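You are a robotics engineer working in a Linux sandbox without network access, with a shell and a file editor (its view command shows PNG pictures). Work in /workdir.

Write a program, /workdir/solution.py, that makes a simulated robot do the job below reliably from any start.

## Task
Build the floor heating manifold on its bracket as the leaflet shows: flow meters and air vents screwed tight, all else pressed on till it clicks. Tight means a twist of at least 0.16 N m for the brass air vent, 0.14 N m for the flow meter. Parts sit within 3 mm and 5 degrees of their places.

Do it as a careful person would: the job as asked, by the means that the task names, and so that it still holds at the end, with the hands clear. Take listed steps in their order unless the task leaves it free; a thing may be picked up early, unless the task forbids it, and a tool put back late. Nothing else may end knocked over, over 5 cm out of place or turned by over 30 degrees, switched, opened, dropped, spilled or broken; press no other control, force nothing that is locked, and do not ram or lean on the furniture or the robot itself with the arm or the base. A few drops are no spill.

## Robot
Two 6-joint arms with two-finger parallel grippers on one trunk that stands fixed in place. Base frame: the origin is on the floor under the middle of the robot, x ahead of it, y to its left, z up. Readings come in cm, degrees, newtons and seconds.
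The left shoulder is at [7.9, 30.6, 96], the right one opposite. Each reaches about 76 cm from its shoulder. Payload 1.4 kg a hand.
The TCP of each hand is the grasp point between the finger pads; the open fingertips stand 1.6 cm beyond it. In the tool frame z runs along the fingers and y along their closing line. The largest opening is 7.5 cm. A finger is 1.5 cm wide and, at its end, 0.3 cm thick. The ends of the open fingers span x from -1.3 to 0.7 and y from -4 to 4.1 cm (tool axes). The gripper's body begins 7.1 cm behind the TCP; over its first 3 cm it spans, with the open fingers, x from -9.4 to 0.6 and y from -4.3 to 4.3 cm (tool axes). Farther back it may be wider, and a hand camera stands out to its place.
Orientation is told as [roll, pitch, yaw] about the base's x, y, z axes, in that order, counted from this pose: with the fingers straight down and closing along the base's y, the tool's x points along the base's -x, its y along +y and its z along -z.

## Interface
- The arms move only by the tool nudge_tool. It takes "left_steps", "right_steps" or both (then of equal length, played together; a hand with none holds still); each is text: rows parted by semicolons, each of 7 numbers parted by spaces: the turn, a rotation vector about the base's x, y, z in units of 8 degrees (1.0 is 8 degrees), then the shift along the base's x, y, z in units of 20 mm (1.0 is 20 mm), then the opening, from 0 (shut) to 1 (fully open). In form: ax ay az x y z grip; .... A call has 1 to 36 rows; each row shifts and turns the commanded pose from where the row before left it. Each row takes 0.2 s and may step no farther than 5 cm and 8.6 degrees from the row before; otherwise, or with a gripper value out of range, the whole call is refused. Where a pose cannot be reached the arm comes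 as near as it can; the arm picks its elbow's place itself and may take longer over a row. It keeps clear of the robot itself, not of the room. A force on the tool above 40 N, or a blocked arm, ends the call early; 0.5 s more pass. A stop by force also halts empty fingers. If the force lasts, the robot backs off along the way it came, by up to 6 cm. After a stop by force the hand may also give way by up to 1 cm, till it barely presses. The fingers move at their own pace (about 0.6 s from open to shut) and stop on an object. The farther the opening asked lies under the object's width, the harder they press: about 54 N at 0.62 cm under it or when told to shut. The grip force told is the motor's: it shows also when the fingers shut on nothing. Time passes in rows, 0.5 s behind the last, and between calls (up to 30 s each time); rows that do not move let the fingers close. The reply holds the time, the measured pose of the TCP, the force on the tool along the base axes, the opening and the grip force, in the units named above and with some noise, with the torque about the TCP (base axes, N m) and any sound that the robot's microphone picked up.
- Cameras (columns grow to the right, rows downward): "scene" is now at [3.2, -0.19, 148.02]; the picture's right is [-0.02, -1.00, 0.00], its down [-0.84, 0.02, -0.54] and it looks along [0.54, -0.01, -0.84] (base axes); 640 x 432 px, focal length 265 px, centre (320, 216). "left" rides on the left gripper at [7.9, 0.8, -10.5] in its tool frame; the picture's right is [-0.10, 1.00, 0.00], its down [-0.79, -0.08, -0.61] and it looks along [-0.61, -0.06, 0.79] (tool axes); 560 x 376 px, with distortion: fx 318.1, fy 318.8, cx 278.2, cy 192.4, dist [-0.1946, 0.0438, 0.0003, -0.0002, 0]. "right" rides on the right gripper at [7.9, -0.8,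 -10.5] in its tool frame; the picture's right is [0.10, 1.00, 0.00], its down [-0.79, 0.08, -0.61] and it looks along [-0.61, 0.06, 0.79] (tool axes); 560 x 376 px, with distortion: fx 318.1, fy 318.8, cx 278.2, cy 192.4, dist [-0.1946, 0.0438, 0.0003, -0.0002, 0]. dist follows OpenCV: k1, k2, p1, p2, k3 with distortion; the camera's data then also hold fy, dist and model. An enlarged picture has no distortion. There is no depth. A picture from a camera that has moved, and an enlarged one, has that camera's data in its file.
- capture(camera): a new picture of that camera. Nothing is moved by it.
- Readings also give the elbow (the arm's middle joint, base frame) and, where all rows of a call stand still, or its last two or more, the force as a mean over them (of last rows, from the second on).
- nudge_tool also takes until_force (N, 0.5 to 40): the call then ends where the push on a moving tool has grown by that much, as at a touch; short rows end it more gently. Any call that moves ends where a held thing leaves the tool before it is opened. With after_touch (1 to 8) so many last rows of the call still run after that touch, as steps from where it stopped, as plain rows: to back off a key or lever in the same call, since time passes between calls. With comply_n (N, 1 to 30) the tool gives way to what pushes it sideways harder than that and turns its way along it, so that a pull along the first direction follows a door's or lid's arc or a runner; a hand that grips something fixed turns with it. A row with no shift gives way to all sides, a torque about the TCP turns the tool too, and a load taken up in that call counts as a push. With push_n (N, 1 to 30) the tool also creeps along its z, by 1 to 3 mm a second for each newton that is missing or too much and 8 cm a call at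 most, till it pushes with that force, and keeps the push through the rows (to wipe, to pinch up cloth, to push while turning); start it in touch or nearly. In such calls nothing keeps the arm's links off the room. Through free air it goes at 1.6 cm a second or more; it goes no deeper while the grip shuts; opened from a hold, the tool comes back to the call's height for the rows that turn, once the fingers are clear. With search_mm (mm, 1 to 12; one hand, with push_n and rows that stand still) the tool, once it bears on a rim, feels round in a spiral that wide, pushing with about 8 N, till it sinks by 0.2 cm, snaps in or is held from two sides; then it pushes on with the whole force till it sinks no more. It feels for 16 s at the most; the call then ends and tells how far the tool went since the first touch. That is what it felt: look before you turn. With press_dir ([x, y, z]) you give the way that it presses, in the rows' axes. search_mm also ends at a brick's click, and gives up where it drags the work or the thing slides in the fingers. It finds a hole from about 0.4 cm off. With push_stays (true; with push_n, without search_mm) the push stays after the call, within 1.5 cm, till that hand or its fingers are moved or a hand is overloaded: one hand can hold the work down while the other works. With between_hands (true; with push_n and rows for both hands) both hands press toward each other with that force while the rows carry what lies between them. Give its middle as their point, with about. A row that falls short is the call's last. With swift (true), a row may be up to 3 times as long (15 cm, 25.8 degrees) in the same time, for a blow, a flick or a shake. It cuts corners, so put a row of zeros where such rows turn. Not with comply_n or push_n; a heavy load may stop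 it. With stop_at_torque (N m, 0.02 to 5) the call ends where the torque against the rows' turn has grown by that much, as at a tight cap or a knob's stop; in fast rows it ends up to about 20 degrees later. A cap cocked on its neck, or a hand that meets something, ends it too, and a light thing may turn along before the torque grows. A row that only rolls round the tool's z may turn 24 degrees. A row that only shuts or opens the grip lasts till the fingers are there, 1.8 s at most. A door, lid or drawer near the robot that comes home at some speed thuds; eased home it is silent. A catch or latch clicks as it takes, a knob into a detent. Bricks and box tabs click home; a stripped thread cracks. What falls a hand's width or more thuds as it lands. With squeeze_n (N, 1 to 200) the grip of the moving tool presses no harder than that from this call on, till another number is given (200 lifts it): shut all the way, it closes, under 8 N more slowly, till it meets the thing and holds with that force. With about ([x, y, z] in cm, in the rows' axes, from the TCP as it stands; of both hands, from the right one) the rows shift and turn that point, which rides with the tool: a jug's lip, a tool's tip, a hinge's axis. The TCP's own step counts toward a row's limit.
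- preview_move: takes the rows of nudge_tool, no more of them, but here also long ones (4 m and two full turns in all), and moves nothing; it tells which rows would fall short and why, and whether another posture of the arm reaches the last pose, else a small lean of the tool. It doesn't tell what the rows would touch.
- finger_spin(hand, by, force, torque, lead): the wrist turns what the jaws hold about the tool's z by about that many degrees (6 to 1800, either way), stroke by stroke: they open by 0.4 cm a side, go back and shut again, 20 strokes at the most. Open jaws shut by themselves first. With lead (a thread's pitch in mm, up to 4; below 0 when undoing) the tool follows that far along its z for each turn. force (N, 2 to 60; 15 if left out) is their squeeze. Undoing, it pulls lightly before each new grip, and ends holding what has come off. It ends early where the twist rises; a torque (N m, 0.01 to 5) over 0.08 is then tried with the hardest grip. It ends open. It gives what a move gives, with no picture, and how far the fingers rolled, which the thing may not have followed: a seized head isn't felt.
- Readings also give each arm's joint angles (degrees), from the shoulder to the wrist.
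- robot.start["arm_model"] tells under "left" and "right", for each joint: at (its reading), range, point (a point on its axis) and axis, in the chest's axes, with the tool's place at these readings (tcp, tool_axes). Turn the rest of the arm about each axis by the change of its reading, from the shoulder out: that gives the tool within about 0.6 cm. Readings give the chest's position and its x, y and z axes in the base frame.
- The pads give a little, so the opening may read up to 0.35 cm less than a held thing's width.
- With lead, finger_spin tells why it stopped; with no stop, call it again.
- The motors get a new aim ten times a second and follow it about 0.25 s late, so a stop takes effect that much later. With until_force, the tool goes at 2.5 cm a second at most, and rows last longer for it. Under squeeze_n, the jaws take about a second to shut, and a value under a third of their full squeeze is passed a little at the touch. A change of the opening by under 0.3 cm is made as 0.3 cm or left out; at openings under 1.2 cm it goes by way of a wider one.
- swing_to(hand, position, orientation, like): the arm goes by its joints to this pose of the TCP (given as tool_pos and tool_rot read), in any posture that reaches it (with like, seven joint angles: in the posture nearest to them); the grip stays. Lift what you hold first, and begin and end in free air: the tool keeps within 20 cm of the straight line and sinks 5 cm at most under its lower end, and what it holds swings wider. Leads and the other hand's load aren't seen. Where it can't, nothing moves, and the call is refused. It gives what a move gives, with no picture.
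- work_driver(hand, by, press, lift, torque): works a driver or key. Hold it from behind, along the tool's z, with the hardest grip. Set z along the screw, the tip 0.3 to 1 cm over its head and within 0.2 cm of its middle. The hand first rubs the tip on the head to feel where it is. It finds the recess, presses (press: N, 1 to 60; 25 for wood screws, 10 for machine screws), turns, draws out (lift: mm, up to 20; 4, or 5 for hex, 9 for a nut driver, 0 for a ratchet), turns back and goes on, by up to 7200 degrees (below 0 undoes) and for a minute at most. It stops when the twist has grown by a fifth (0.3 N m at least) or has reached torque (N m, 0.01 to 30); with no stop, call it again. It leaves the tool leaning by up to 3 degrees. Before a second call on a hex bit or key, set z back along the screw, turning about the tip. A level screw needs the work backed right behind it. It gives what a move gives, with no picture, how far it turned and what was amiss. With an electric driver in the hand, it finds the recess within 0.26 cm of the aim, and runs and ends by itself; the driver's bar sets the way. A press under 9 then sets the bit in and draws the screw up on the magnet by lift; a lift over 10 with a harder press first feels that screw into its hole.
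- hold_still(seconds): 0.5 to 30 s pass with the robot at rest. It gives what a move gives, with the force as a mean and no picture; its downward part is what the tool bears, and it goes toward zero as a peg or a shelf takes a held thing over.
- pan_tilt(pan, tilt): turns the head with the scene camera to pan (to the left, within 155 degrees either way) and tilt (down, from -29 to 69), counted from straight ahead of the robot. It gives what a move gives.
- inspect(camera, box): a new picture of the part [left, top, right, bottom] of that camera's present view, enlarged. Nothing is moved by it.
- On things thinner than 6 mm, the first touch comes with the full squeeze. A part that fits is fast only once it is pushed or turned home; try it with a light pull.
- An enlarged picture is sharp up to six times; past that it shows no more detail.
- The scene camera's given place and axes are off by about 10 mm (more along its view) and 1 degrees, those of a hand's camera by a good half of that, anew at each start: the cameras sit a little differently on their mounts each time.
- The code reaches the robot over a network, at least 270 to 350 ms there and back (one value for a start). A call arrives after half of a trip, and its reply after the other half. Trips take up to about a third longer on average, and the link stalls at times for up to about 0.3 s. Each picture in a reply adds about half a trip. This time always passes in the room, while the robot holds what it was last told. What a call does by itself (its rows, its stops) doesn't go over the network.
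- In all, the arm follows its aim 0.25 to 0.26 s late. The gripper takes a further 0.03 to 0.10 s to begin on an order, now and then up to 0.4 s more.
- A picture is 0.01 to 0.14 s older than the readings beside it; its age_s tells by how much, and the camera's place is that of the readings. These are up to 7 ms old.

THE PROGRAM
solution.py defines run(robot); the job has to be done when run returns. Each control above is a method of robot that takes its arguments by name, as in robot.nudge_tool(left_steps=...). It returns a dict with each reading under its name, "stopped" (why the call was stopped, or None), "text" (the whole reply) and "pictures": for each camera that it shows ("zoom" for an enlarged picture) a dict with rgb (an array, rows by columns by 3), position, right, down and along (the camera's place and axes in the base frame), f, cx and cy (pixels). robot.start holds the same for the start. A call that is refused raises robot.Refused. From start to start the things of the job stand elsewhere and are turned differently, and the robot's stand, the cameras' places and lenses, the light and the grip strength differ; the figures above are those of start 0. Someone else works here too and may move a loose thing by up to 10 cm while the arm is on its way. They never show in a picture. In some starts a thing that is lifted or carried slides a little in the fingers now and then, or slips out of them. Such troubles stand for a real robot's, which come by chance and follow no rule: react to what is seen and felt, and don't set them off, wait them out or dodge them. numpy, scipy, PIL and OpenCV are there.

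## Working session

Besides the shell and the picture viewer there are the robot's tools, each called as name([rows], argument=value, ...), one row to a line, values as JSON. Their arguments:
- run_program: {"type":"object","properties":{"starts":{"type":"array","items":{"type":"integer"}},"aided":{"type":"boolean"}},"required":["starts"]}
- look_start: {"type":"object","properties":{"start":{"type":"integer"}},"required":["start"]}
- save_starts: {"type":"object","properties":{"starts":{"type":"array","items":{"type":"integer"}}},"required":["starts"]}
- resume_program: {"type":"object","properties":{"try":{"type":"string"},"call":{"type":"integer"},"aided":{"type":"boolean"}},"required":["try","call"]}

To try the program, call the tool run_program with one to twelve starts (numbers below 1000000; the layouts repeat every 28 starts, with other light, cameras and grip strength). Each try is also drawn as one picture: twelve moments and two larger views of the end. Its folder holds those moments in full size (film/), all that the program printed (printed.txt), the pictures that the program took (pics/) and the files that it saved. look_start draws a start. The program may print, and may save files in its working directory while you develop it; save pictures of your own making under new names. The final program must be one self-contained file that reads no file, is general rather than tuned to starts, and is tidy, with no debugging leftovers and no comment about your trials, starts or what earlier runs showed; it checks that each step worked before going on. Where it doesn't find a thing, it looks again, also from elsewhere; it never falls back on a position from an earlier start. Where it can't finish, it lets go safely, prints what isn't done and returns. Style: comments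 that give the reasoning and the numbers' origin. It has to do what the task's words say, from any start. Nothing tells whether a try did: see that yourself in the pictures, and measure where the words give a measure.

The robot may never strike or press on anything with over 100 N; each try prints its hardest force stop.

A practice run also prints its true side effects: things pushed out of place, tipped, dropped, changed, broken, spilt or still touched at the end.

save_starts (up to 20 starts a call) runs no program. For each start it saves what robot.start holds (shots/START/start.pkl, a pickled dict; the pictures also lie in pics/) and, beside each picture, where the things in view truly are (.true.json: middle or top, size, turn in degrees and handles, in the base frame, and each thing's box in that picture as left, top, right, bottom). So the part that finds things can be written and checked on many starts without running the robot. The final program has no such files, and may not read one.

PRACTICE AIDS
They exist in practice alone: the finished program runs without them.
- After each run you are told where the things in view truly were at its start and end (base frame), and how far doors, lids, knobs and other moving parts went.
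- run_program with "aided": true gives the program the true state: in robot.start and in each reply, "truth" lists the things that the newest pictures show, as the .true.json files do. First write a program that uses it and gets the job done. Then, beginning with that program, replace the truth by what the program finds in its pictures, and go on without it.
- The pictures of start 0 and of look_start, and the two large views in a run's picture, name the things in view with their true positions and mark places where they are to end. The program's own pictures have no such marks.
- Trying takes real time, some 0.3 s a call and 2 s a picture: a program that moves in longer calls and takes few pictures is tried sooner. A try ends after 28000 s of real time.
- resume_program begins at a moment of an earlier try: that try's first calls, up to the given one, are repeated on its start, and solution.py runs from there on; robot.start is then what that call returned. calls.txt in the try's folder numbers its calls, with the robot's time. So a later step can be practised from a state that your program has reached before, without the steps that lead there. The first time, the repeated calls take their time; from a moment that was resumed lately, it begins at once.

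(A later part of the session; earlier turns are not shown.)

```bash
cd /workdir; ls; wc -l src/*.py *.py
```

```text
c1.py
c2.py
c3.py
c4.py
c5.py
c6.py
cal.py
dev.py
exp.py
kin.py
montage.py
pics
runs
shots
solution.py
src
start0
tmp
util.py
   76 src/00_base.py
   90 src/10_shape.py
  199 src/20_view.py
   33 c1.py
   27 c2.py
   43 c3.py
   11 c4.py
   51 c5.py
   22 c6.py
   68 cal.py
   66 dev.py
   27 exp.py
   36 kin.py
   14 montage.py
  129 solution.py
   16 util.py
  908 total
```

```bash
cd /workdir; cat src/00_base.py src/10_shape.py src/20_view.py
```

```text
import cv2
import numpy as np
from scipy.spatial import ConvexHull
from scipy.spatial.transform import Rotation

UP = np.array([0.0, 0.0, 1.0])
FINGERS_DOWN = np.diag([-1.0, 1.0, -1.0])       # the tool's axes at roll = pitch = yaw = 0


# ---------------------------------------------------------------- poses (4 x 4, cm and degrees)

def rot(vector):
    """The rotation by a rotation vector in degrees."""
    return cv2.Rodrigues(np.radians(np.asarray(vector, float)))[0]


def rotvec(R):
    return np.degrees(Rotation.from_matrix(R).as_rotvec())


def pose(position=(0, 0, 0), R=None):
    T = np.eye(4)
    T[:3, 3] = position
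    if R is not None:
        T[:3, :3] = R
    return T


def flat(position, yaw=0.0):
    return pose(position, rot([0, 0, yaw]))


def inv(T):
    return pose(-T[:3, :3].T @ T[:3, 3], T[:3, :3].T)


def carry(T, points):
    return np.asarray(points, float) @ T[:3, :3].T + T[:3, 3]


def nudged(T, step, about=None):
    """T turned by step[3:] about a point (its own origin if none is given) and shifted by step[:3]."""
    about = T[:3, 3] if about is None else np.asarray(about, float)
    R = rot(step[3:])
    return pose(about - R @ about + step[:3], R) @ T


def gap(goal, T):
    """The step for nudged() that takes T to goal."""
    return np.r_[goal[:3, 3] - T[:3, 3], rotvec(goal[:3, :3] @ T[:3, :3].T)]


def norm(v):
    return float(np.linalg.norm(v))


def unit(v):
    return np.asarray(v, float) / np.linalg.norm(v, axis=-1, keepdims=True)


def yaw_of(T):
    return float(np.degrees(np.arctan2(T[1, 0], T[0, 0])))


def lean_of(T):
    return float(np.degrees(np.arccos(np.clip(T[2, 2], -1, 1))))


def wrap(angle):
    return (angle + 180.0) % 360.0 - 180.0


def attitude(azimuth, tilt):
    """Tool axes with a level closing line, the fingers raised by tilt from straight down toward azimuth."""
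    return rot([0, 0, azimuth]) @ rot([0, -tilt, 0]) @ FINGERS_DOWN


# ---------------------------------------------------------------- shapes: visible edges and solid bodies

class Shape:
    """Edges to look for in pictures, and convex solids that hide edges and block the hand."""

    def __init__(self):
        self.lines, self.rings, self.cones, self.solids, self.corners = [], [], [], [], []

    def solid(self, corners):
        corners = np.asarray(corners, float)
        self.corners.append(corners)
        self.solids.append(np.unique(ConvexHull(corners).equations.round(7), axis=0))

    def outline(self, corners, closed=True):
        corners = np.asarray(corners, float)
        ends = np.roll(corners, -1, axis=0)
        self.lines += list(zip(corners, ends))[:len(corners) - (not closed)]

    def box(self, xs, ys, zs, edges='top sides bottom'):
        level = [[(xs[i], ys[j], z) for i, j in ((0, 0), (0, 1), (1, 1), (1, 0))] for z in zs]
        self.solid(level[0] + level[1])
        if 'bottom' in edges:
            self.outline(level[0])
        if 'top' in edges:
            self.outline(level[1])
        if 'sides' in edges:
            self.lines += [(np.array(a, float), np.array(b, float)) for a, b in zip(*level)]

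    def ring(self, radius, z, at=(0, 0)):
        self.rings.append((at[0], at[1], z, radius))

    def lathe(self, profile, at=(0, 0), rings=None):
        """A turned body from (radius, z) pairs; rings names the pairs that show as edges (all if None)."""
        turn = np.arange(20) * np.pi / 10
        for i, (r, z) in enumerate(profile):
            if rings is None or i in rings:
                self.ring(r, z, at)
        for (r0, z0), (r1, z1) in zip(profile, profile[1:]):
            if z1 > z0:
                self.cones.append((at[0], at[1], z0, r0, z1, r1))
                self.solid([(at[0] + r * np.cos(a), at[1] + r * np.sin(a), z)
                            for r, z in ((r0, z0), (r1, z1)) for a in turn])

    def edges(self, eye, step):
        """Points along all edges as seen from eye, with their tangents and the number of their curve."""
        lines, curves = list(self.lines), []
        for x, y, z0, r0, z1, r1 in self.cones:
            slope = (r1 - r0) / (z1 - z0)
            cosine = (r0 + slope * (eye[2] - z0)) / max(np.hypot(eye[0] - x, eye[1] - y), 1e-6)
            if abs(cosine) < 1 and z1 - z0 > 0.25:
                for side in (-1, 1):
                    a = np.arctan2(eye[1] - y, eye[0] - x) + side * np.arccos(cosine)
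                    lines.append([np.array([x + r * np.cos(a), y + r * np.sin(a), z])
                                  for r, z in ((r0, z0), (r1, z1))])
        for a, b in lines:
            n = max(2, int(norm(b - a) / step))
            share = (np.arange(n)[:, None] + 0.5) / n
            curves.append((a + share * (b - a), np.tile(unit(b - a), (n, 1))))
        for x, y, z, r in self.rings:
            n = max(10, int(2 * np.pi * r / step))
            a = np.arctan2(y - eye[1], x - eye[0]) + (np.arange(n) + 0.5) * 2 * np.pi / n
            curves.append((np.c_[x + r * np.cos(a), y + r * np.sin(a), np.full(n, z)],
                           np.c_[-np.sin(a), np.cos(a), np.zeros(n)]))
        return (np.vstack([c[0] for c in curves]), np.vstack([c[1] for c in curves]),
                np.concatenate([np.full(len(c[0]), i) for i, c in enumerate(curves)]))

    def hides(self, points, eye, grow=-0.02):
        """Which points lie behind a solid, seen from eye (all in this shape's frame)."""
        hidden = np.zeros(len(points), bool)
        rays = eye - points
        lengths = np.einsum('ij,ij->i', rays, rays)
        for planes, corners in zip(self.solids, self.corners):
            middle = corners.mean(0)
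            share = np.clip(np.einsum('ij,ij->i', middle - points, rays) / lengths, 0, 1)
            reach = np.linalg.norm(corners - middle, axis=1).max() + 2 * abs(grow)
            near = ~hidden & (np.linalg.norm(points + share[:, None] * rays - middle, axis=1) < reach)
            if near.any():
                outside = points[near] @ planes[:, :3].T + planes[:, 3] - grow
                rate = rays[near] @ planes[:, :3].T
                cut = -outside / np.where(np.abs(rate) < 1e-9, 1e-9, rate)
                enter = np.where(rate <= -1e-9, cut, 0).max(1)
                leave = np.where(rate > -1e-9, cut, 1).min(1)
                hidden[near] = leave > enter
        return hidden

    def distance(self, points):
        """About how far each point lies outside the solids (negative within)."""
        return np.min([(points @ planes[:, :3].T + planes[:, 3]).max(1) for planes in self.solids], axis=0)


# ---------------------------------------------------------------- pictures, and fitting shapes to them

class View:
    """One picture with its lens; read is the camera's pose as the robot tells it."""

    def __init__(self, picture):
        self.rgb = np.asarray(picture['rgb'])
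        self.height, self.width = self.rgb.shape[:2]
        axes = np.array([picture['right'], picture['down'], picture['along']], float).T
        self.read = pose(picture['position'], Rotation.from_matrix(axes).as_matrix())
        self.focal = np.array([picture['f'], picture.get('fy', picture['f'])], float)
        # The told centre counts from the picture's corner, pixel indices from the first pixel's middle.
        self.centre = np.array([picture['cx'], picture['cy']], float) - 0.5
        self.dist = np.array(picture['dist'], float) if 'dist' in picture else None
        self.smooth = cv2.GaussianBlur(self.rgb.astype(np.float32), (0, 0), 0.8)

    def project(self, points):
        """Pixels of points given in the camera's frame."""
        xy = points[..., :2] / np.maximum(points[..., 2:], 0.1)
        if self.dist is not None:
            k1, k2, p1, p2, k3 = self.dist
            x, y = xy[..., 0], xy[..., 1]
            r2 = x * x + y * y
            k = 1 + r2 * (k1 + r2 * (k2 + r2 * k3))
            xy = np.stack([x * k + 2 * p1 * x * y + p2 * (r2 + 2 * x * x),
                           y * k + p1 * (r2 + 2 * y * y) + 2 * p2 * x * y], -1)
        return xy * self.focal + self.centre

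    def rays(self, pixels):
        """Directions in the camera's frame through these pixels."""
        xy = (np.asarray(pixels, float).reshape(-1, 2) - self.centre) / self.focal
        if self.dist is not None:
            xy = cv2.undistortPoints(xy[:, None], np.eye(3), self.dist)[:, 0]
        return np.c_[xy, np.ones(len(xy))]

    def grain(self, blur):
        """At each pixel the direction of the edge there (cosine and sine of twice its angle), faded where weak."""
        image = cv2.GaussianBlur(self.smooth, (0, 0), blur)
        level = image.mean(2, keepdims=True) + 25
        gx, gy = (cv2.Sobel(image, cv2.CV_32F, *d, scale=0.125) / level for d in ((1, 0), (0, 1)))
        power = (gx * gx + gy * gy).sum(2) + (0.06 / blur) ** 2
        return np.dstack([(gx * gx - gy * gy).sum(2) / power, 2 * (gx * gy).sum(2) / power]).astype(np.float32)

    def inside(self, pixels, margin=2):
        return np.all((pixels > margin) & (pixels < np.array([self.width, self.height]) - 1 - margin), axis=-1)

    def sample(self, image, pixels):
        pixels = np.asarray(pixels, np.float32)
        return cv2.remap(image, pixels[..., 0], pixels[..., 1], cv2.INTER_LINEAR,
                         borderMode=cv2.BORDER_REPLICATE)


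class Trace:
    """The edge points of one shape that a view can see."""

    def __init__(self, view, shape, in_camera, covers=(), spacing=4.0):
        """in_camera is the shape's pose in the camera's frame; covers holds (shape, such a pose, margin)."""
        self.view = view
        eye = inv(in_camera)[:3, 3]
        middle = np.vstack(shape.corners).mean(0)
        points, tangents, curve = shape.edges(eye, spacing * norm(eye - middle) / view.focal[0])
        seen = carry(in_camera, points)
        keep = (seen[:, 2] > 2) & view.inside(view.project(seen), 3)
        keep[keep] = ~shape.hides(points[keep], eye)
        for cover, cover_pose, margin in covers:
            back = inv(cover_pose)
            keep[keep] = ~cover.hides(carry(back, seen[keep]), back[:3, 3], margin)
        self.points, self.tangents, self.curve = points[keep], tangents[keep], curve[keep]

    def __len__(self):
        return len(self.points)

    def pixels(self, in_camera):
        return self.view.project(carry(in_camera, self.points))

    def normals(self, in_camera):
        along = self.view.project(carry(in_camera, self.points + 0.01 * self.tangents)) - self.pixels(in_camera)
        return unit(along[:, ::-1] * [1, -1] + 1e-12)

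    def snap(self, in_camera, reach):
        """For each point the nearest clear edge across its curve: pixel, normal and a weight from 0 to 1."""
        pixels, normals = self.pixels(in_camera), self.normals(in_camera)
        offsets = np.arange(-reach - 1.5, reach + 1.6, 0.5)
        across = pixels[:, None] + offsets[None, :, None] * normals[:, None]
        along = normals[:, None, ::-1] * [1, -1]
        colour = sum(self.view.sample(self.view.smooth, across + s * along) for s in (-1.3, 0, 1.3)) / 3
        # Neighbours on one curve share their evidence, which lifts faint edges out of the grain.
        shared = colour.copy()
        close = (np.diff(self.curve) == 0) & (np.linalg.norm(np.diff(pixels, axis=0), axis=1) < 8)
        both = np.r_[False, close] & np.r_[close, False]
        shared[both] = (np.roll(colour, 1, 0)[both] + 2 * colour[both] + np.roll(colour, -1, 0)[both]) / 4
        # Contrast relative to brightness, so that dark and bright edges count alike.
        slope = (shared[:, 2:] - shared[:, :-2]) / (shared[:, 1:-1].mean(2, keepdims=True) + 25)
        strength = np.linalg.norm(slope, axis=2)
        offsets = offsets[2:-2]
        left, middle, right = strength[:, :-2], strength[:, 1:-1], strength[:, 2:]
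        merit = np.where((middle >= left) & (middle > right), middle / (middle + 0.08), 0)
        best = np.argmax(merit * np.exp(-0.7 * (offsets / reach) ** 2), axis=1)
        rows = np.arange(len(best))
        a, b, c = left[rows, best], middle[rows, best], right[rows, best]
        shift = offsets[best] + 0.5 * np.clip(0.5 * (a - c) / np.minimum(a - 2 * b + c, -1e-9), -0.5, 0.5)
        weight = np.where(merit[rows, best] > 0, b * b / (b * b + 0.035 ** 2), 0)
        return pixels + shift[:, None] * normals, normals, weight


class Sight:
    """A shape expected in a view; place(x) gives its pose in the camera's frame for the unknowns x."""

    def __init__(self, view, shape, place, covers=()):
        self.view, self.shape, self.place, self.covers = view, shape, place, covers

    def trace(self, x, spacing=4.0):
        covers = self.covers(x) if callable(self.covers) else self.covers
        return Trace(self.view, self.shape, self.place(x), covers, spacing)

    def slopes(self, trace, x, sigma):
        """The trace's pixels, and how they move for one sigma of each unknown."""
        pixels = trace.pixels(self.place(x))
        moved = [trace.pixels(self.place(x + 1e-3 * step)) for step in np.diag(sigma)]
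        return pixels, (np.stack(moved, -1) - pixels[..., None]) / 1e-3


class Fit:
    """The unknowns x (zero give or take sigma) that lay the sights' edges on those of the pictures."""

    def __init__(self, sights, sigma, search=True):
        self.sights, self.sigma = sights, np.asarray(sigma, float)
        starts, reach = self.search() if search else ([np.zeros(len(sigma))], 5.0)
        tried = [self.refine(x, [reach, 0.7 * reach, 0.5 * reach]) for x in starts] if len(starts) > 1 else []
        x = max(tried, key=lambda t: t[1] - 0.004 * norm(t[0] / self.sigma) ** 2)[0] if tried else starts[0]
        reaches = [r for r in (reach, 0.7 * reach) if r > 4 and not tried] + [4, 3, 2.5, 2, 2]
        self.x, self.support, self.count, self.cov = self.refine(x, reaches)

    def search(self, span=2.6, budget=40000):
        """Scores a grid over the prior, finest where the edges move most; gives its best distinct peaks."""
        zero = np.zeros(len(self.sigma))
        traces = [(sight, sight.trace(zero)) for sight in self.sights]
        thin = max(1, sum(len(trace) for _, trace in traces) // 160)
        terms = []
        for sight, trace in traces:
            if len(trace):
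                pixels, slopes = sight.slopes(trace, zero, self.sigma)
                terms.append((sight.view, pixels[::thin], slopes[::thin], trace.normals(sight.place(zero))[::thin]))
        if not terms:
            return [zero], 5.0
        across = np.vstack([np.einsum('ni,nik->nk', normals, slopes) for _, _, slopes, normals in terms])
        power, axes = np.linalg.eigh(across.T @ across / len(across))
        swing, pitch = np.sqrt(np.maximum(power, 1e-9)), 1.5
        while np.prod(2 * np.floor(span * swing / pitch + 0.5) + 1) > budget:
            pitch *= 1.1
        ticks = [np.arange(-n, n + 1) * pitch / s for s, n in zip(swing, np.floor(span * swing / pitch + 0.5))]
        grid = np.stack(np.meshgrid(*ticks, indexing='ij'), -1).reshape(-1, len(swing))
        grid = grid[np.linalg.norm(grid, axis=1) < span + 1.0]
        units = (grid @ axes.T).astype(np.float32)
        score = np.zeros(len(grid))
        for view, pixels, slopes, normals in terms:
            field = view.grain(max(1.0, 0.8 * pitch))
            nx, ny = normals.T
            along = np.c_[nx * nx - ny * ny, 2 * nx * ny].astype(np.float32).ravel()
            for i in range(0, len(grid), 8000):
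                at = (units[i:i + 8000] @ slopes.reshape(-1, len(swing)).T.astype(np.float32)
                      + pixels.ravel().astype(np.float32)).reshape(-1, len(pixels), 2)
                score[i:i + 8000] += cv2.remap(field, at, None, cv2.INTER_NEAREST).reshape(len(at), -1) @ along
        score = score / len(across) - 0.003 * (grid ** 2).sum(1)
        starts, best = [], score.max()
        while len(starts) < 4 and score.max() >= best - 0.3 * abs(best):
            k = np.argmax(score)
            starts.append(units[k] * self.sigma)
            score[np.linalg.norm((grid - grid[k]) * swing, axis=1) < 2.2 * pitch] = -np.inf
        return starts, max(5.0, 2.2 * pitch)

    def refine(self, x, reaches):
        """Gauss-Newton on snapped edges; also gives the share of the edges found, their number and x's covariance."""
        x = np.array(x, float)
        for turn, reach in enumerate(reaches):
            if turn % 3 == 0:
                traces = [(sight, sight.trace(x)) for sight in self.sights]
            rows, misses, weights, noise = [np.zeros((0, len(x)))], [[]], [[]], [[]]
            for sight, trace in traces:
                if len(trace):
                    in_camera = sight.place(x)
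                    found, normals, weight = trace.snap(in_camera, reach)
                    pixels, slopes = sight.slopes(trace, x, self.sigma)
                    rows.append(np.einsum('ni,nik->nk', normals, slopes))
                    misses.append(np.einsum('ni,ni->n', normals, found - pixels))
                    weights.append(weight)
                    # The models are good to about 0.3 mm, which is more pixels the closer the view.
                    noise.append(np.hypot(0.8, 0.03 * sight.view.focal[0] / carry(in_camera, trace.points)[:, 2]))
            rows, misses, weights, noise = np.vstack(rows), *map(np.concatenate, (misses, weights, noise))
            step = np.zeros(len(x))
            for _ in range(3):
                trust = weights / (1 + ((misses - rows @ step) / (0.5 * reach)) ** 2) ** 2 / noise ** 2
                information = rows.T @ (rows * trust[:, None]) + np.eye(len(x))
                step = np.linalg.solve(information, rows.T @ (trust * misses) - x / self.sigma)
            x = x + step * self.sigma
        hits = weights * np.exp(-0.5 * ((misses - rows @ step) / np.maximum(1.0, 0.4 * noise)) ** 2)
        return x, hits.sum() / max(len(hits), 1), len(hits), np.linalg.inv(information) * np.outer(self.sigma, self.sigma)
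```

```bash
cd /workdir; cat kin.py dev.py util.py cal.py
```

```text
import numpy as np
from scipy.spatial.transform import Rotation as Rot
R0=np.diag([-1.,1.,-1.])
def rpy2R(rpy): return Rot.from_euler('xyz',rpy,degrees=True).as_matrix()@R0
def R2rpy(R): return Rot.from_matrix(R@R0.T).as_euler('xyz',degrees=True)
def rv(v): return Rot.from_rotvec(v).as_matrix()
def hand(az,tilt): return rpy2R([0,-tilt,az])
class Kin:
    def __init__(s,m,chest=(0,0,96.)):
        idx=[0,1,3,4,5,6]
        s.q0=np.array(m['at'])[idx]; s.rng=np.array(m['range'])[idx]
        s.pt=np.array(m['point'])[idx]+chest; s.ax=np.array(m['axis'])[idx]; s.ax/=np.linalg.norm(s.ax,axis=1)[:,None]
        s.tcp=np.array(m['tcp'])+chest; s.R=Rot.from_matrix(np.array(m['tool_axes']).T).as_matrix()
    def fk(s,q,jac=False):
        R=np.eye(3);t=np.zeros(3);P=[];A=[]
        for i in range(6):
            P.append(R@s.pt[i]+t);A.append(R@s.ax[i])
            r=rv(s.ax[i]*np.radians(q[i]-s.q0[i]))
            t=t+R@(s.pt[i]-r@s.pt[i]);R=R@r
        p=R@s.tcp+t;Rt=R@s.R
        if jac:
            A=np.array(A);P=np.array(P)
            return p,Rt,np.vstack([np.cross(A,p-P).T,A.T]),P
        return p,Rt
    def ik(s,p,R,q=None):
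        q=np.array(s.q0 if q is None else q,float)
        for it in range(80):
            pp,RR,J,_=s.fk(q,True)
            e=np.r_[p-pp,20*Rot.from_matrix(R@RR.T).as_rotvec()]
            if np.linalg.norm(e)<1e-3:break
            J=J.copy();J[3:]*=20
            dq=np.degrees(np.linalg.solve(J.T@J+.5*np.eye(6),J.T@e))
            dq*=min(1,15/np.abs(dq).max())
            lo=s.rng[:,0].copy();lo[2]=15
            q=np.clip(q+dq,lo,s.rng[:,1])
        return q,np.linalg.norm(e)
AM={'left': {'at': [-17.65, 6.25, 0.0, 93.26, 81.02, 90.53, -17.1], 'range': [[-148.0, 173.0], [-88.0, 118.0], [0.0, 0.0], [2.0, 175.0], [-88.0, 88.0], [2.0, 178.0], [-118.0, 118.0]], 'point': [[6.0, 30.0, -4.09], [7.91, 30.6, 0.0], [7.91, 30.6, 0.0], [10.64, 31.47, 26.24], [34.61, 39.1, 28.12], [38.31, 40.28, 20.68], [34.51, 39.1, 17.19]], 'axis': [[0.0, 0.0, -1.0], [-0.3031, 0.953, 0.0], [0.0, 0.0, 0.0], [-0.3031, 0.953, 0.0], [-0.3031, 0.953, 0.0], [0.9529, 0.3031, -0.0092], [0.0116, -0.006, 0.9999]], 'slides': [False, False, False, False, False, False, False], 'tcp': [29.96, 39.14, 4.14], 'tool_axes': [[-0.9999, -0.0094, 0.0115], [-0.0094, 0.9999, 0.0062], [-0.0116, 0.006, -0.9999]]}, 'right': {'at': [6.51, 0.81, 0.0, 98.4, 80.47, 89.63, 6.09], 'range': [[-148.0, 173.0], [-88.0, 118.0], [0.0, 0.0], [2.0, 175.0], [-88.0, 88.0], [2.0, 178.0], [-118.0, 118.0]], 'point': [[6.0, -30.0, -4.09], [7.99, -29.77, 0.0], [7.99, -29.77, 0.0], [8.36, -29.73, 26.4], [33.34, -26.88, 28.4], [37.31, -26.43, 21.02], [33.4, -26.85, 17.47]], 'axis': [[0.0, 0.0, 1.0], [-0.1133, 0.9936, 0.0], [0.0, 0.0, 0.0], [-0.1133, 0.9936, 0.0], [-0.1133, 0.9936, 0.0], [-0.9935, -0.1133, -0.0056], [0.0048, 0.007, -1.0]], 'slides': [False, False, False, False, False, False, False], 'tcp': [29.06, -26.79, 4.35], 'tool_axes':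 [[-1.0, -0.0073, -0.0049], [-0.0073, 1.0, 0.0069], [0.0048, 0.007, -1.0]]}}
import cv2, time
def proj(c,P):
    P=np.asarray(P,float)-c['position']
    x=P@c['right'];y=P@c['down'];z=P@c['along']
    x=x/z;y=y/z
    if 'dist' in c:
        k1,k2,p1,p2,k3=c['dist'];r2=x*x+y*y;k=1+k1*r2+k2*r2*r2+k3*r2**3
        x,y=x*k+2*p1*x*y+p2*(r2+2*x*x),y*k+p1*(r2+2*y*y)+2*p2*x*y
    return np.stack([c['cx']+c['f']*x,c['cy']+c.get('fy',c['f'])*y],-1)
class H:
    def __init__(s,robot,side,cmd=None):
        s.rb=robot;s.side=side;s.r=robot.start
        s.p=np.array(s.r[side+'_tool_pos']);s.R=rpy2R(s.r[side+'_tool_rot']);s.g=min(1,s.r[side+'_gripper_width']/7.5)
        s.K=Kin(robot.start.get('arm_model',AM)[side])
        if cmd: s.p=np.array(cmd[0],float);s.R=cmd[1];s.g=cmd[2]
    def mp(s): return np.array(s.r[s.side+'_tool_pos'])
    def mR(s): return rpy2R(s.r[s.side+'_tool_rot'])
    def sync(s): s.p=s.mp();s.R=s.mR()
    def show(s,tag=''):
        r=s.r;k=s.side
        extra=[l for l in r['text'].split('\n') if not l.startswith(('left','right','chest','head','time'))]
        print(tag,k[0],'t',r['time'],'cmd',s.p.round(2),'p',r[k+'_tool_pos'],r[k+'_tool_rot'],'F',r[k+'_force'],'T',r[k+'_torque'],'w',r[k+'_gripper_width'],r[k+'_finger_force'],extra)
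    def go(s,p=None,R=None,g=None,v=3,w=7,still=0,n=None,tag=None,**kw):
        p=s.p if p is None else np.array(p,float);R=s.R if R is None else R
        if g is not None:s.g=g
        dp=p-s.p;dr=np.degrees(Rot.from_matrix(R@s.R.T).as_rotvec())
        n=n or int(max(1,np.ceil(np.linalg.norm(dp)/v),np.ceil(np.linalg.norm(dr)/w)))
        row=' '.join('%.5f'%x for x in np.r_[dr/8/n,dp/2/n,s.g])
        rows=[row]*n+['0 0 0 0 0 0 %.4f'%s.g]*still
        s.p=p;s.R=R
        while rows:
            s.r=s.rb.nudge_tool(**{s.side+'_steps':';'.join(rows[:36])},**kw);rows=rows[36:]
            if s.r['stopped']:break
        if tag is not None or s.r['stopped']: s.show(tag or '')
        return s.r
    def q(s): return np.array(s.r[s.side+'_joint angles'])[[0,1,3,4,5,6]]
    def jgo(s,p,R,g=None,still=0,tag=None,v=4,w=8):
        if g is not None:s.g=g
        q0,e0=s.K.ik(s.p,s.R,s.q());q1,e=s.K.ik(np.array(p,float),R,[0,30,70,40,90,0])
        if e>.01: print('UNREACHABLE',p,R2rpy(R),q1,e);return
        n=1
        while True:
            P=[(s.p,s.R)]+[s.K.fk(q0+(q1-q0)*i/n) for i in range(1,n+1)]
            D=[(b[0]-a[0],np.degrees(Rot.from_matrix(b[1]@a[1].T).as_rotvec())) for a,b in zip(P,P[1:])]
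            if max(np.linalg.norm(d[0]) for d in D)<v and max(np.linalg.norm(d[1]) for d in D)<w:break
            n+=1
        rows=[' '.join('%.5f'%x for x in np.r_[d[1]/8,d[0]/2,s.g]) for d in D]+['0 0 0 0 0 0 %.4f'%s.g]*still
        s.p,s.R=P[-1]
        while rows:
            s.r=s.rb.nudge_tool(**{s.side+'_steps':';'.join(rows[:36])});rows=rows[36:]
            if s.r['stopped']:break
        if tag is not None or s.r['stopped']: s.show(tag or '')
    def cam(s):
        sg=1 if s.side=='left' else -1
        R=s.mR()
        return dict(position=s.mp()+R@[7.9,.8*sg,-10.5],right=R@[-.1*sg,1,0],down=R@[-.79,-.08*sg,-.61],along=R@[-.61,-.06*sg,.79],f=318.1,fy=318.8,cx=278.2,cy=192.4,dist=[-.1946,.0438,.0003,-.0002,0])
    def zoom(s,P,k=3): return zoom(s.rb,s.side,s.cam(),P,k)
    def pic(s): return s.rb.capture(camera=s.side)
def zoom(robot,name,c,P,k=6):
    W,Hh=(640,432) if name=='scene' else (560,376)
    u,v=proj(c,P);w=W/k/2;h=Hh/k/2
    u=np.clip(u,w,W-w);v=np.clip(v,h,Hh-h)
    return robot.inspect(camera=name,box=[int(u-w),int(v-h),int(u+w),int(v+h)])
def truth(r,tag=''):
    print(tag,'TRUTH',' | '.join('%s %s y%s t%s'%(t['name'],t['centre'],t['yaw'],t['tilt']) for t in r.get('truth',[])))
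import json,cv2,numpy as np,glob,pickle
from PIL import Image
def load(path):
    c=json.load(open(path.replace('.png','.json')))
    for k in ('position','right','down','along'): c[k]=np.array(c[k],float)
    c['rgb']=np.array(Image.open(path).convert('RGB'))
    return c
def pic(run,n):
    return load(glob.glob(f'/workdir/runs/{run:03d}_*/pics/{n:03d}_*.png')[0])
def ray(c,u,v):
    if 'dist' in c:
        x,y=cv2.undistortPoints(np.array([[[u,v]]],float),np.array([[c['f'],0,c['cx']],[0,c['fy'],c['cy']],[0,0,1]]),np.array(c['dist'],float))[0,0]
    else: x,y=(u-c['cx'])/c['f'],(v-c['cy'])/c['f']
    return c['along']+x*c['right']+y*c['down']
def onz(c,u,v,z):
    d=ray(c,u,v);return c['position']+d*(z-c['position'][2])/d[2]
"""offline geometry calibration: joint fit of dims + camera poses"""
import sys
for f in ('00_base','10_shape','20_view'): exec(open(f'/workdir/src/{f}.py').read())
from util import pic,load
from PIL import Image
np.set_printoptions(precision=3,suppress=True,linewidth=160)
def overlay(view,items,scale=2,name=None,flip=False):
    im=cv2.resize(np.clip(view.rgb*1.3,0,255).astype(np.uint8),None,fx=scale,fy=scale,interpolation=cv2.INTER_CUBIC)
    for px,col in items:
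        for p in px:
            u,v=(p+.5)*scale-.5
            cv2.circle(im,(int(round(u*8)),int(round(v*8))),8,col,-1,cv2.LINE_AA,3)
    if flip: im=im[::-1,::-1].copy()
    if name: Image.fromarray(im).save(name)
    return im
def tile(ims,cols,name,scale=1):
    ims=[cv2.resize(i,None,fx=scale,fy=scale,interpolation=cv2.INTER_AREA) for i in ims]
    h=max(i.shape[0] for i in ims);w=max(i.shape[1] for i in ims)
    M=np.zeros((h*((len(ims)+cols-1)//cols),w*cols,3),np.uint8)
    for k,i in enumerate(ims): M[k//cols*h:k//cols*h+i.shape[0],k%cols*w:k%cols*w+i.shape[1]]=i
    Image.fromarray(M).save(name)
def pnp(view,P,px):
    r=view.rays(px)[:,:2]
    T0=None
    ok,rv_,t=cv2.solvePnP(np.array(P,float),r.astype(float),np.eye(3),None,flags=cv2.SOLVEPNP_SQPNP)
    return pose(t.ravel(),cv2.Rodrigues(rv_)[0])
def bundle(maker,dims,free,groups,reaches=(6,4,3,2,2,1.5),covers=None,verbose=True,prior=.2):
    """groups: list of dict(views=[..], T=shape pose in camera, key=shape index). maker(dims)->list of shapes"""
    dims=dict(dims);d0=dict(dims)
    for reach in reaches:
        shapes=maker(dims)
        alt=[maker({**dims,k:dims[k]+1e-4}) for k in free]
        n=len(free)+6*len(groups);Hs=np.zeros((n,n));g=np.zeros(n);stat=[]
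        for gi,G in enumerate(groups):
            sh=shapes[G.get('key',0)];T=G['T'];eye=inv(T)[:3,3];res=[]
            for v in G['views']:
                tr=Trace(v,sh,T,G.get('covers',()))
                if len(tr)<5: continue
                q,nn,w=tr.snap(T,reach);px=tr.pixels(T);r=((q-px)*nn).sum(1)
                w=w/(1+(r/(reach*.35))**2)**2
                J=np.zeros((len(r),n))
                step=4*norm(eye-np.vstack(sh.corners).mean(0))/v.focal[0]
                P0=sh.edges(eye,step)[0]
                from scipy.spatial import cKDTree
                idx=cKDTree(P0).query(tr.points)[1]
                for k,a in enumerate(alt):
                    P1=a[G.get('key',0)].edges(eye,step)[0]
                    if len(P1)==len(P0): J[:,k]=((v.project(carry(T,P1[idx]))-px)*nn).sum(1)/1e-4
                for k in range(6):
                    d=np.zeros(6);d[k]=1e-4
                    J[:,len(free)+6*gi+k]=((tr.pixels(nudged(T,d))-px)*nn).sum(1)/1e-4
                Hs+=J.T@(J*w[:,None]);g+=J.T@(w*r);res.append((len(r),w.mean().round(2),np.sqrt((w*r*r).sum()/w.sum()).round(2)))
            stat.append(res)
        reg=np.r_[np.full(len(free),1/prior**2),np.tile([1,1,1,.3,.3,.3],len(groups))]
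        g[:len(free)]-=np.array([dims[k]-d0[k] for k in free])/prior**2
        for gi,G in enumerate(groups):
            if 'prior' in G:
                sl=slice(len(free)+6*gi,len(free)+6*gi+6);reg[sl]=1/np.array(G['sig'])**2;g[sl]+=gap(G['prior'],G['T'])*reg[sl]
        x=np.linalg.solve(Hs+np.diag(reg),g)
        for k,f in enumerate(free): dims[f]+=x[k]
        for gi,G in enumerate(groups): G['T']=nudged(G['T'],x[len(free)+6*gi:len(free)+6*gi+6])
    if verbose:
        print({k:round(float(dims[k]),3) for k in free});print([[tuple(map(float,s)) for s in r] for r in stat])
    return dims

def locate(view,shape,T,sig,covers=(),about=None):
    F=Fit([Sight(view,shape,lambda x:nudged(T,x,about),covers)],sig)
    return nudged(T,F.x,about),F.support
```

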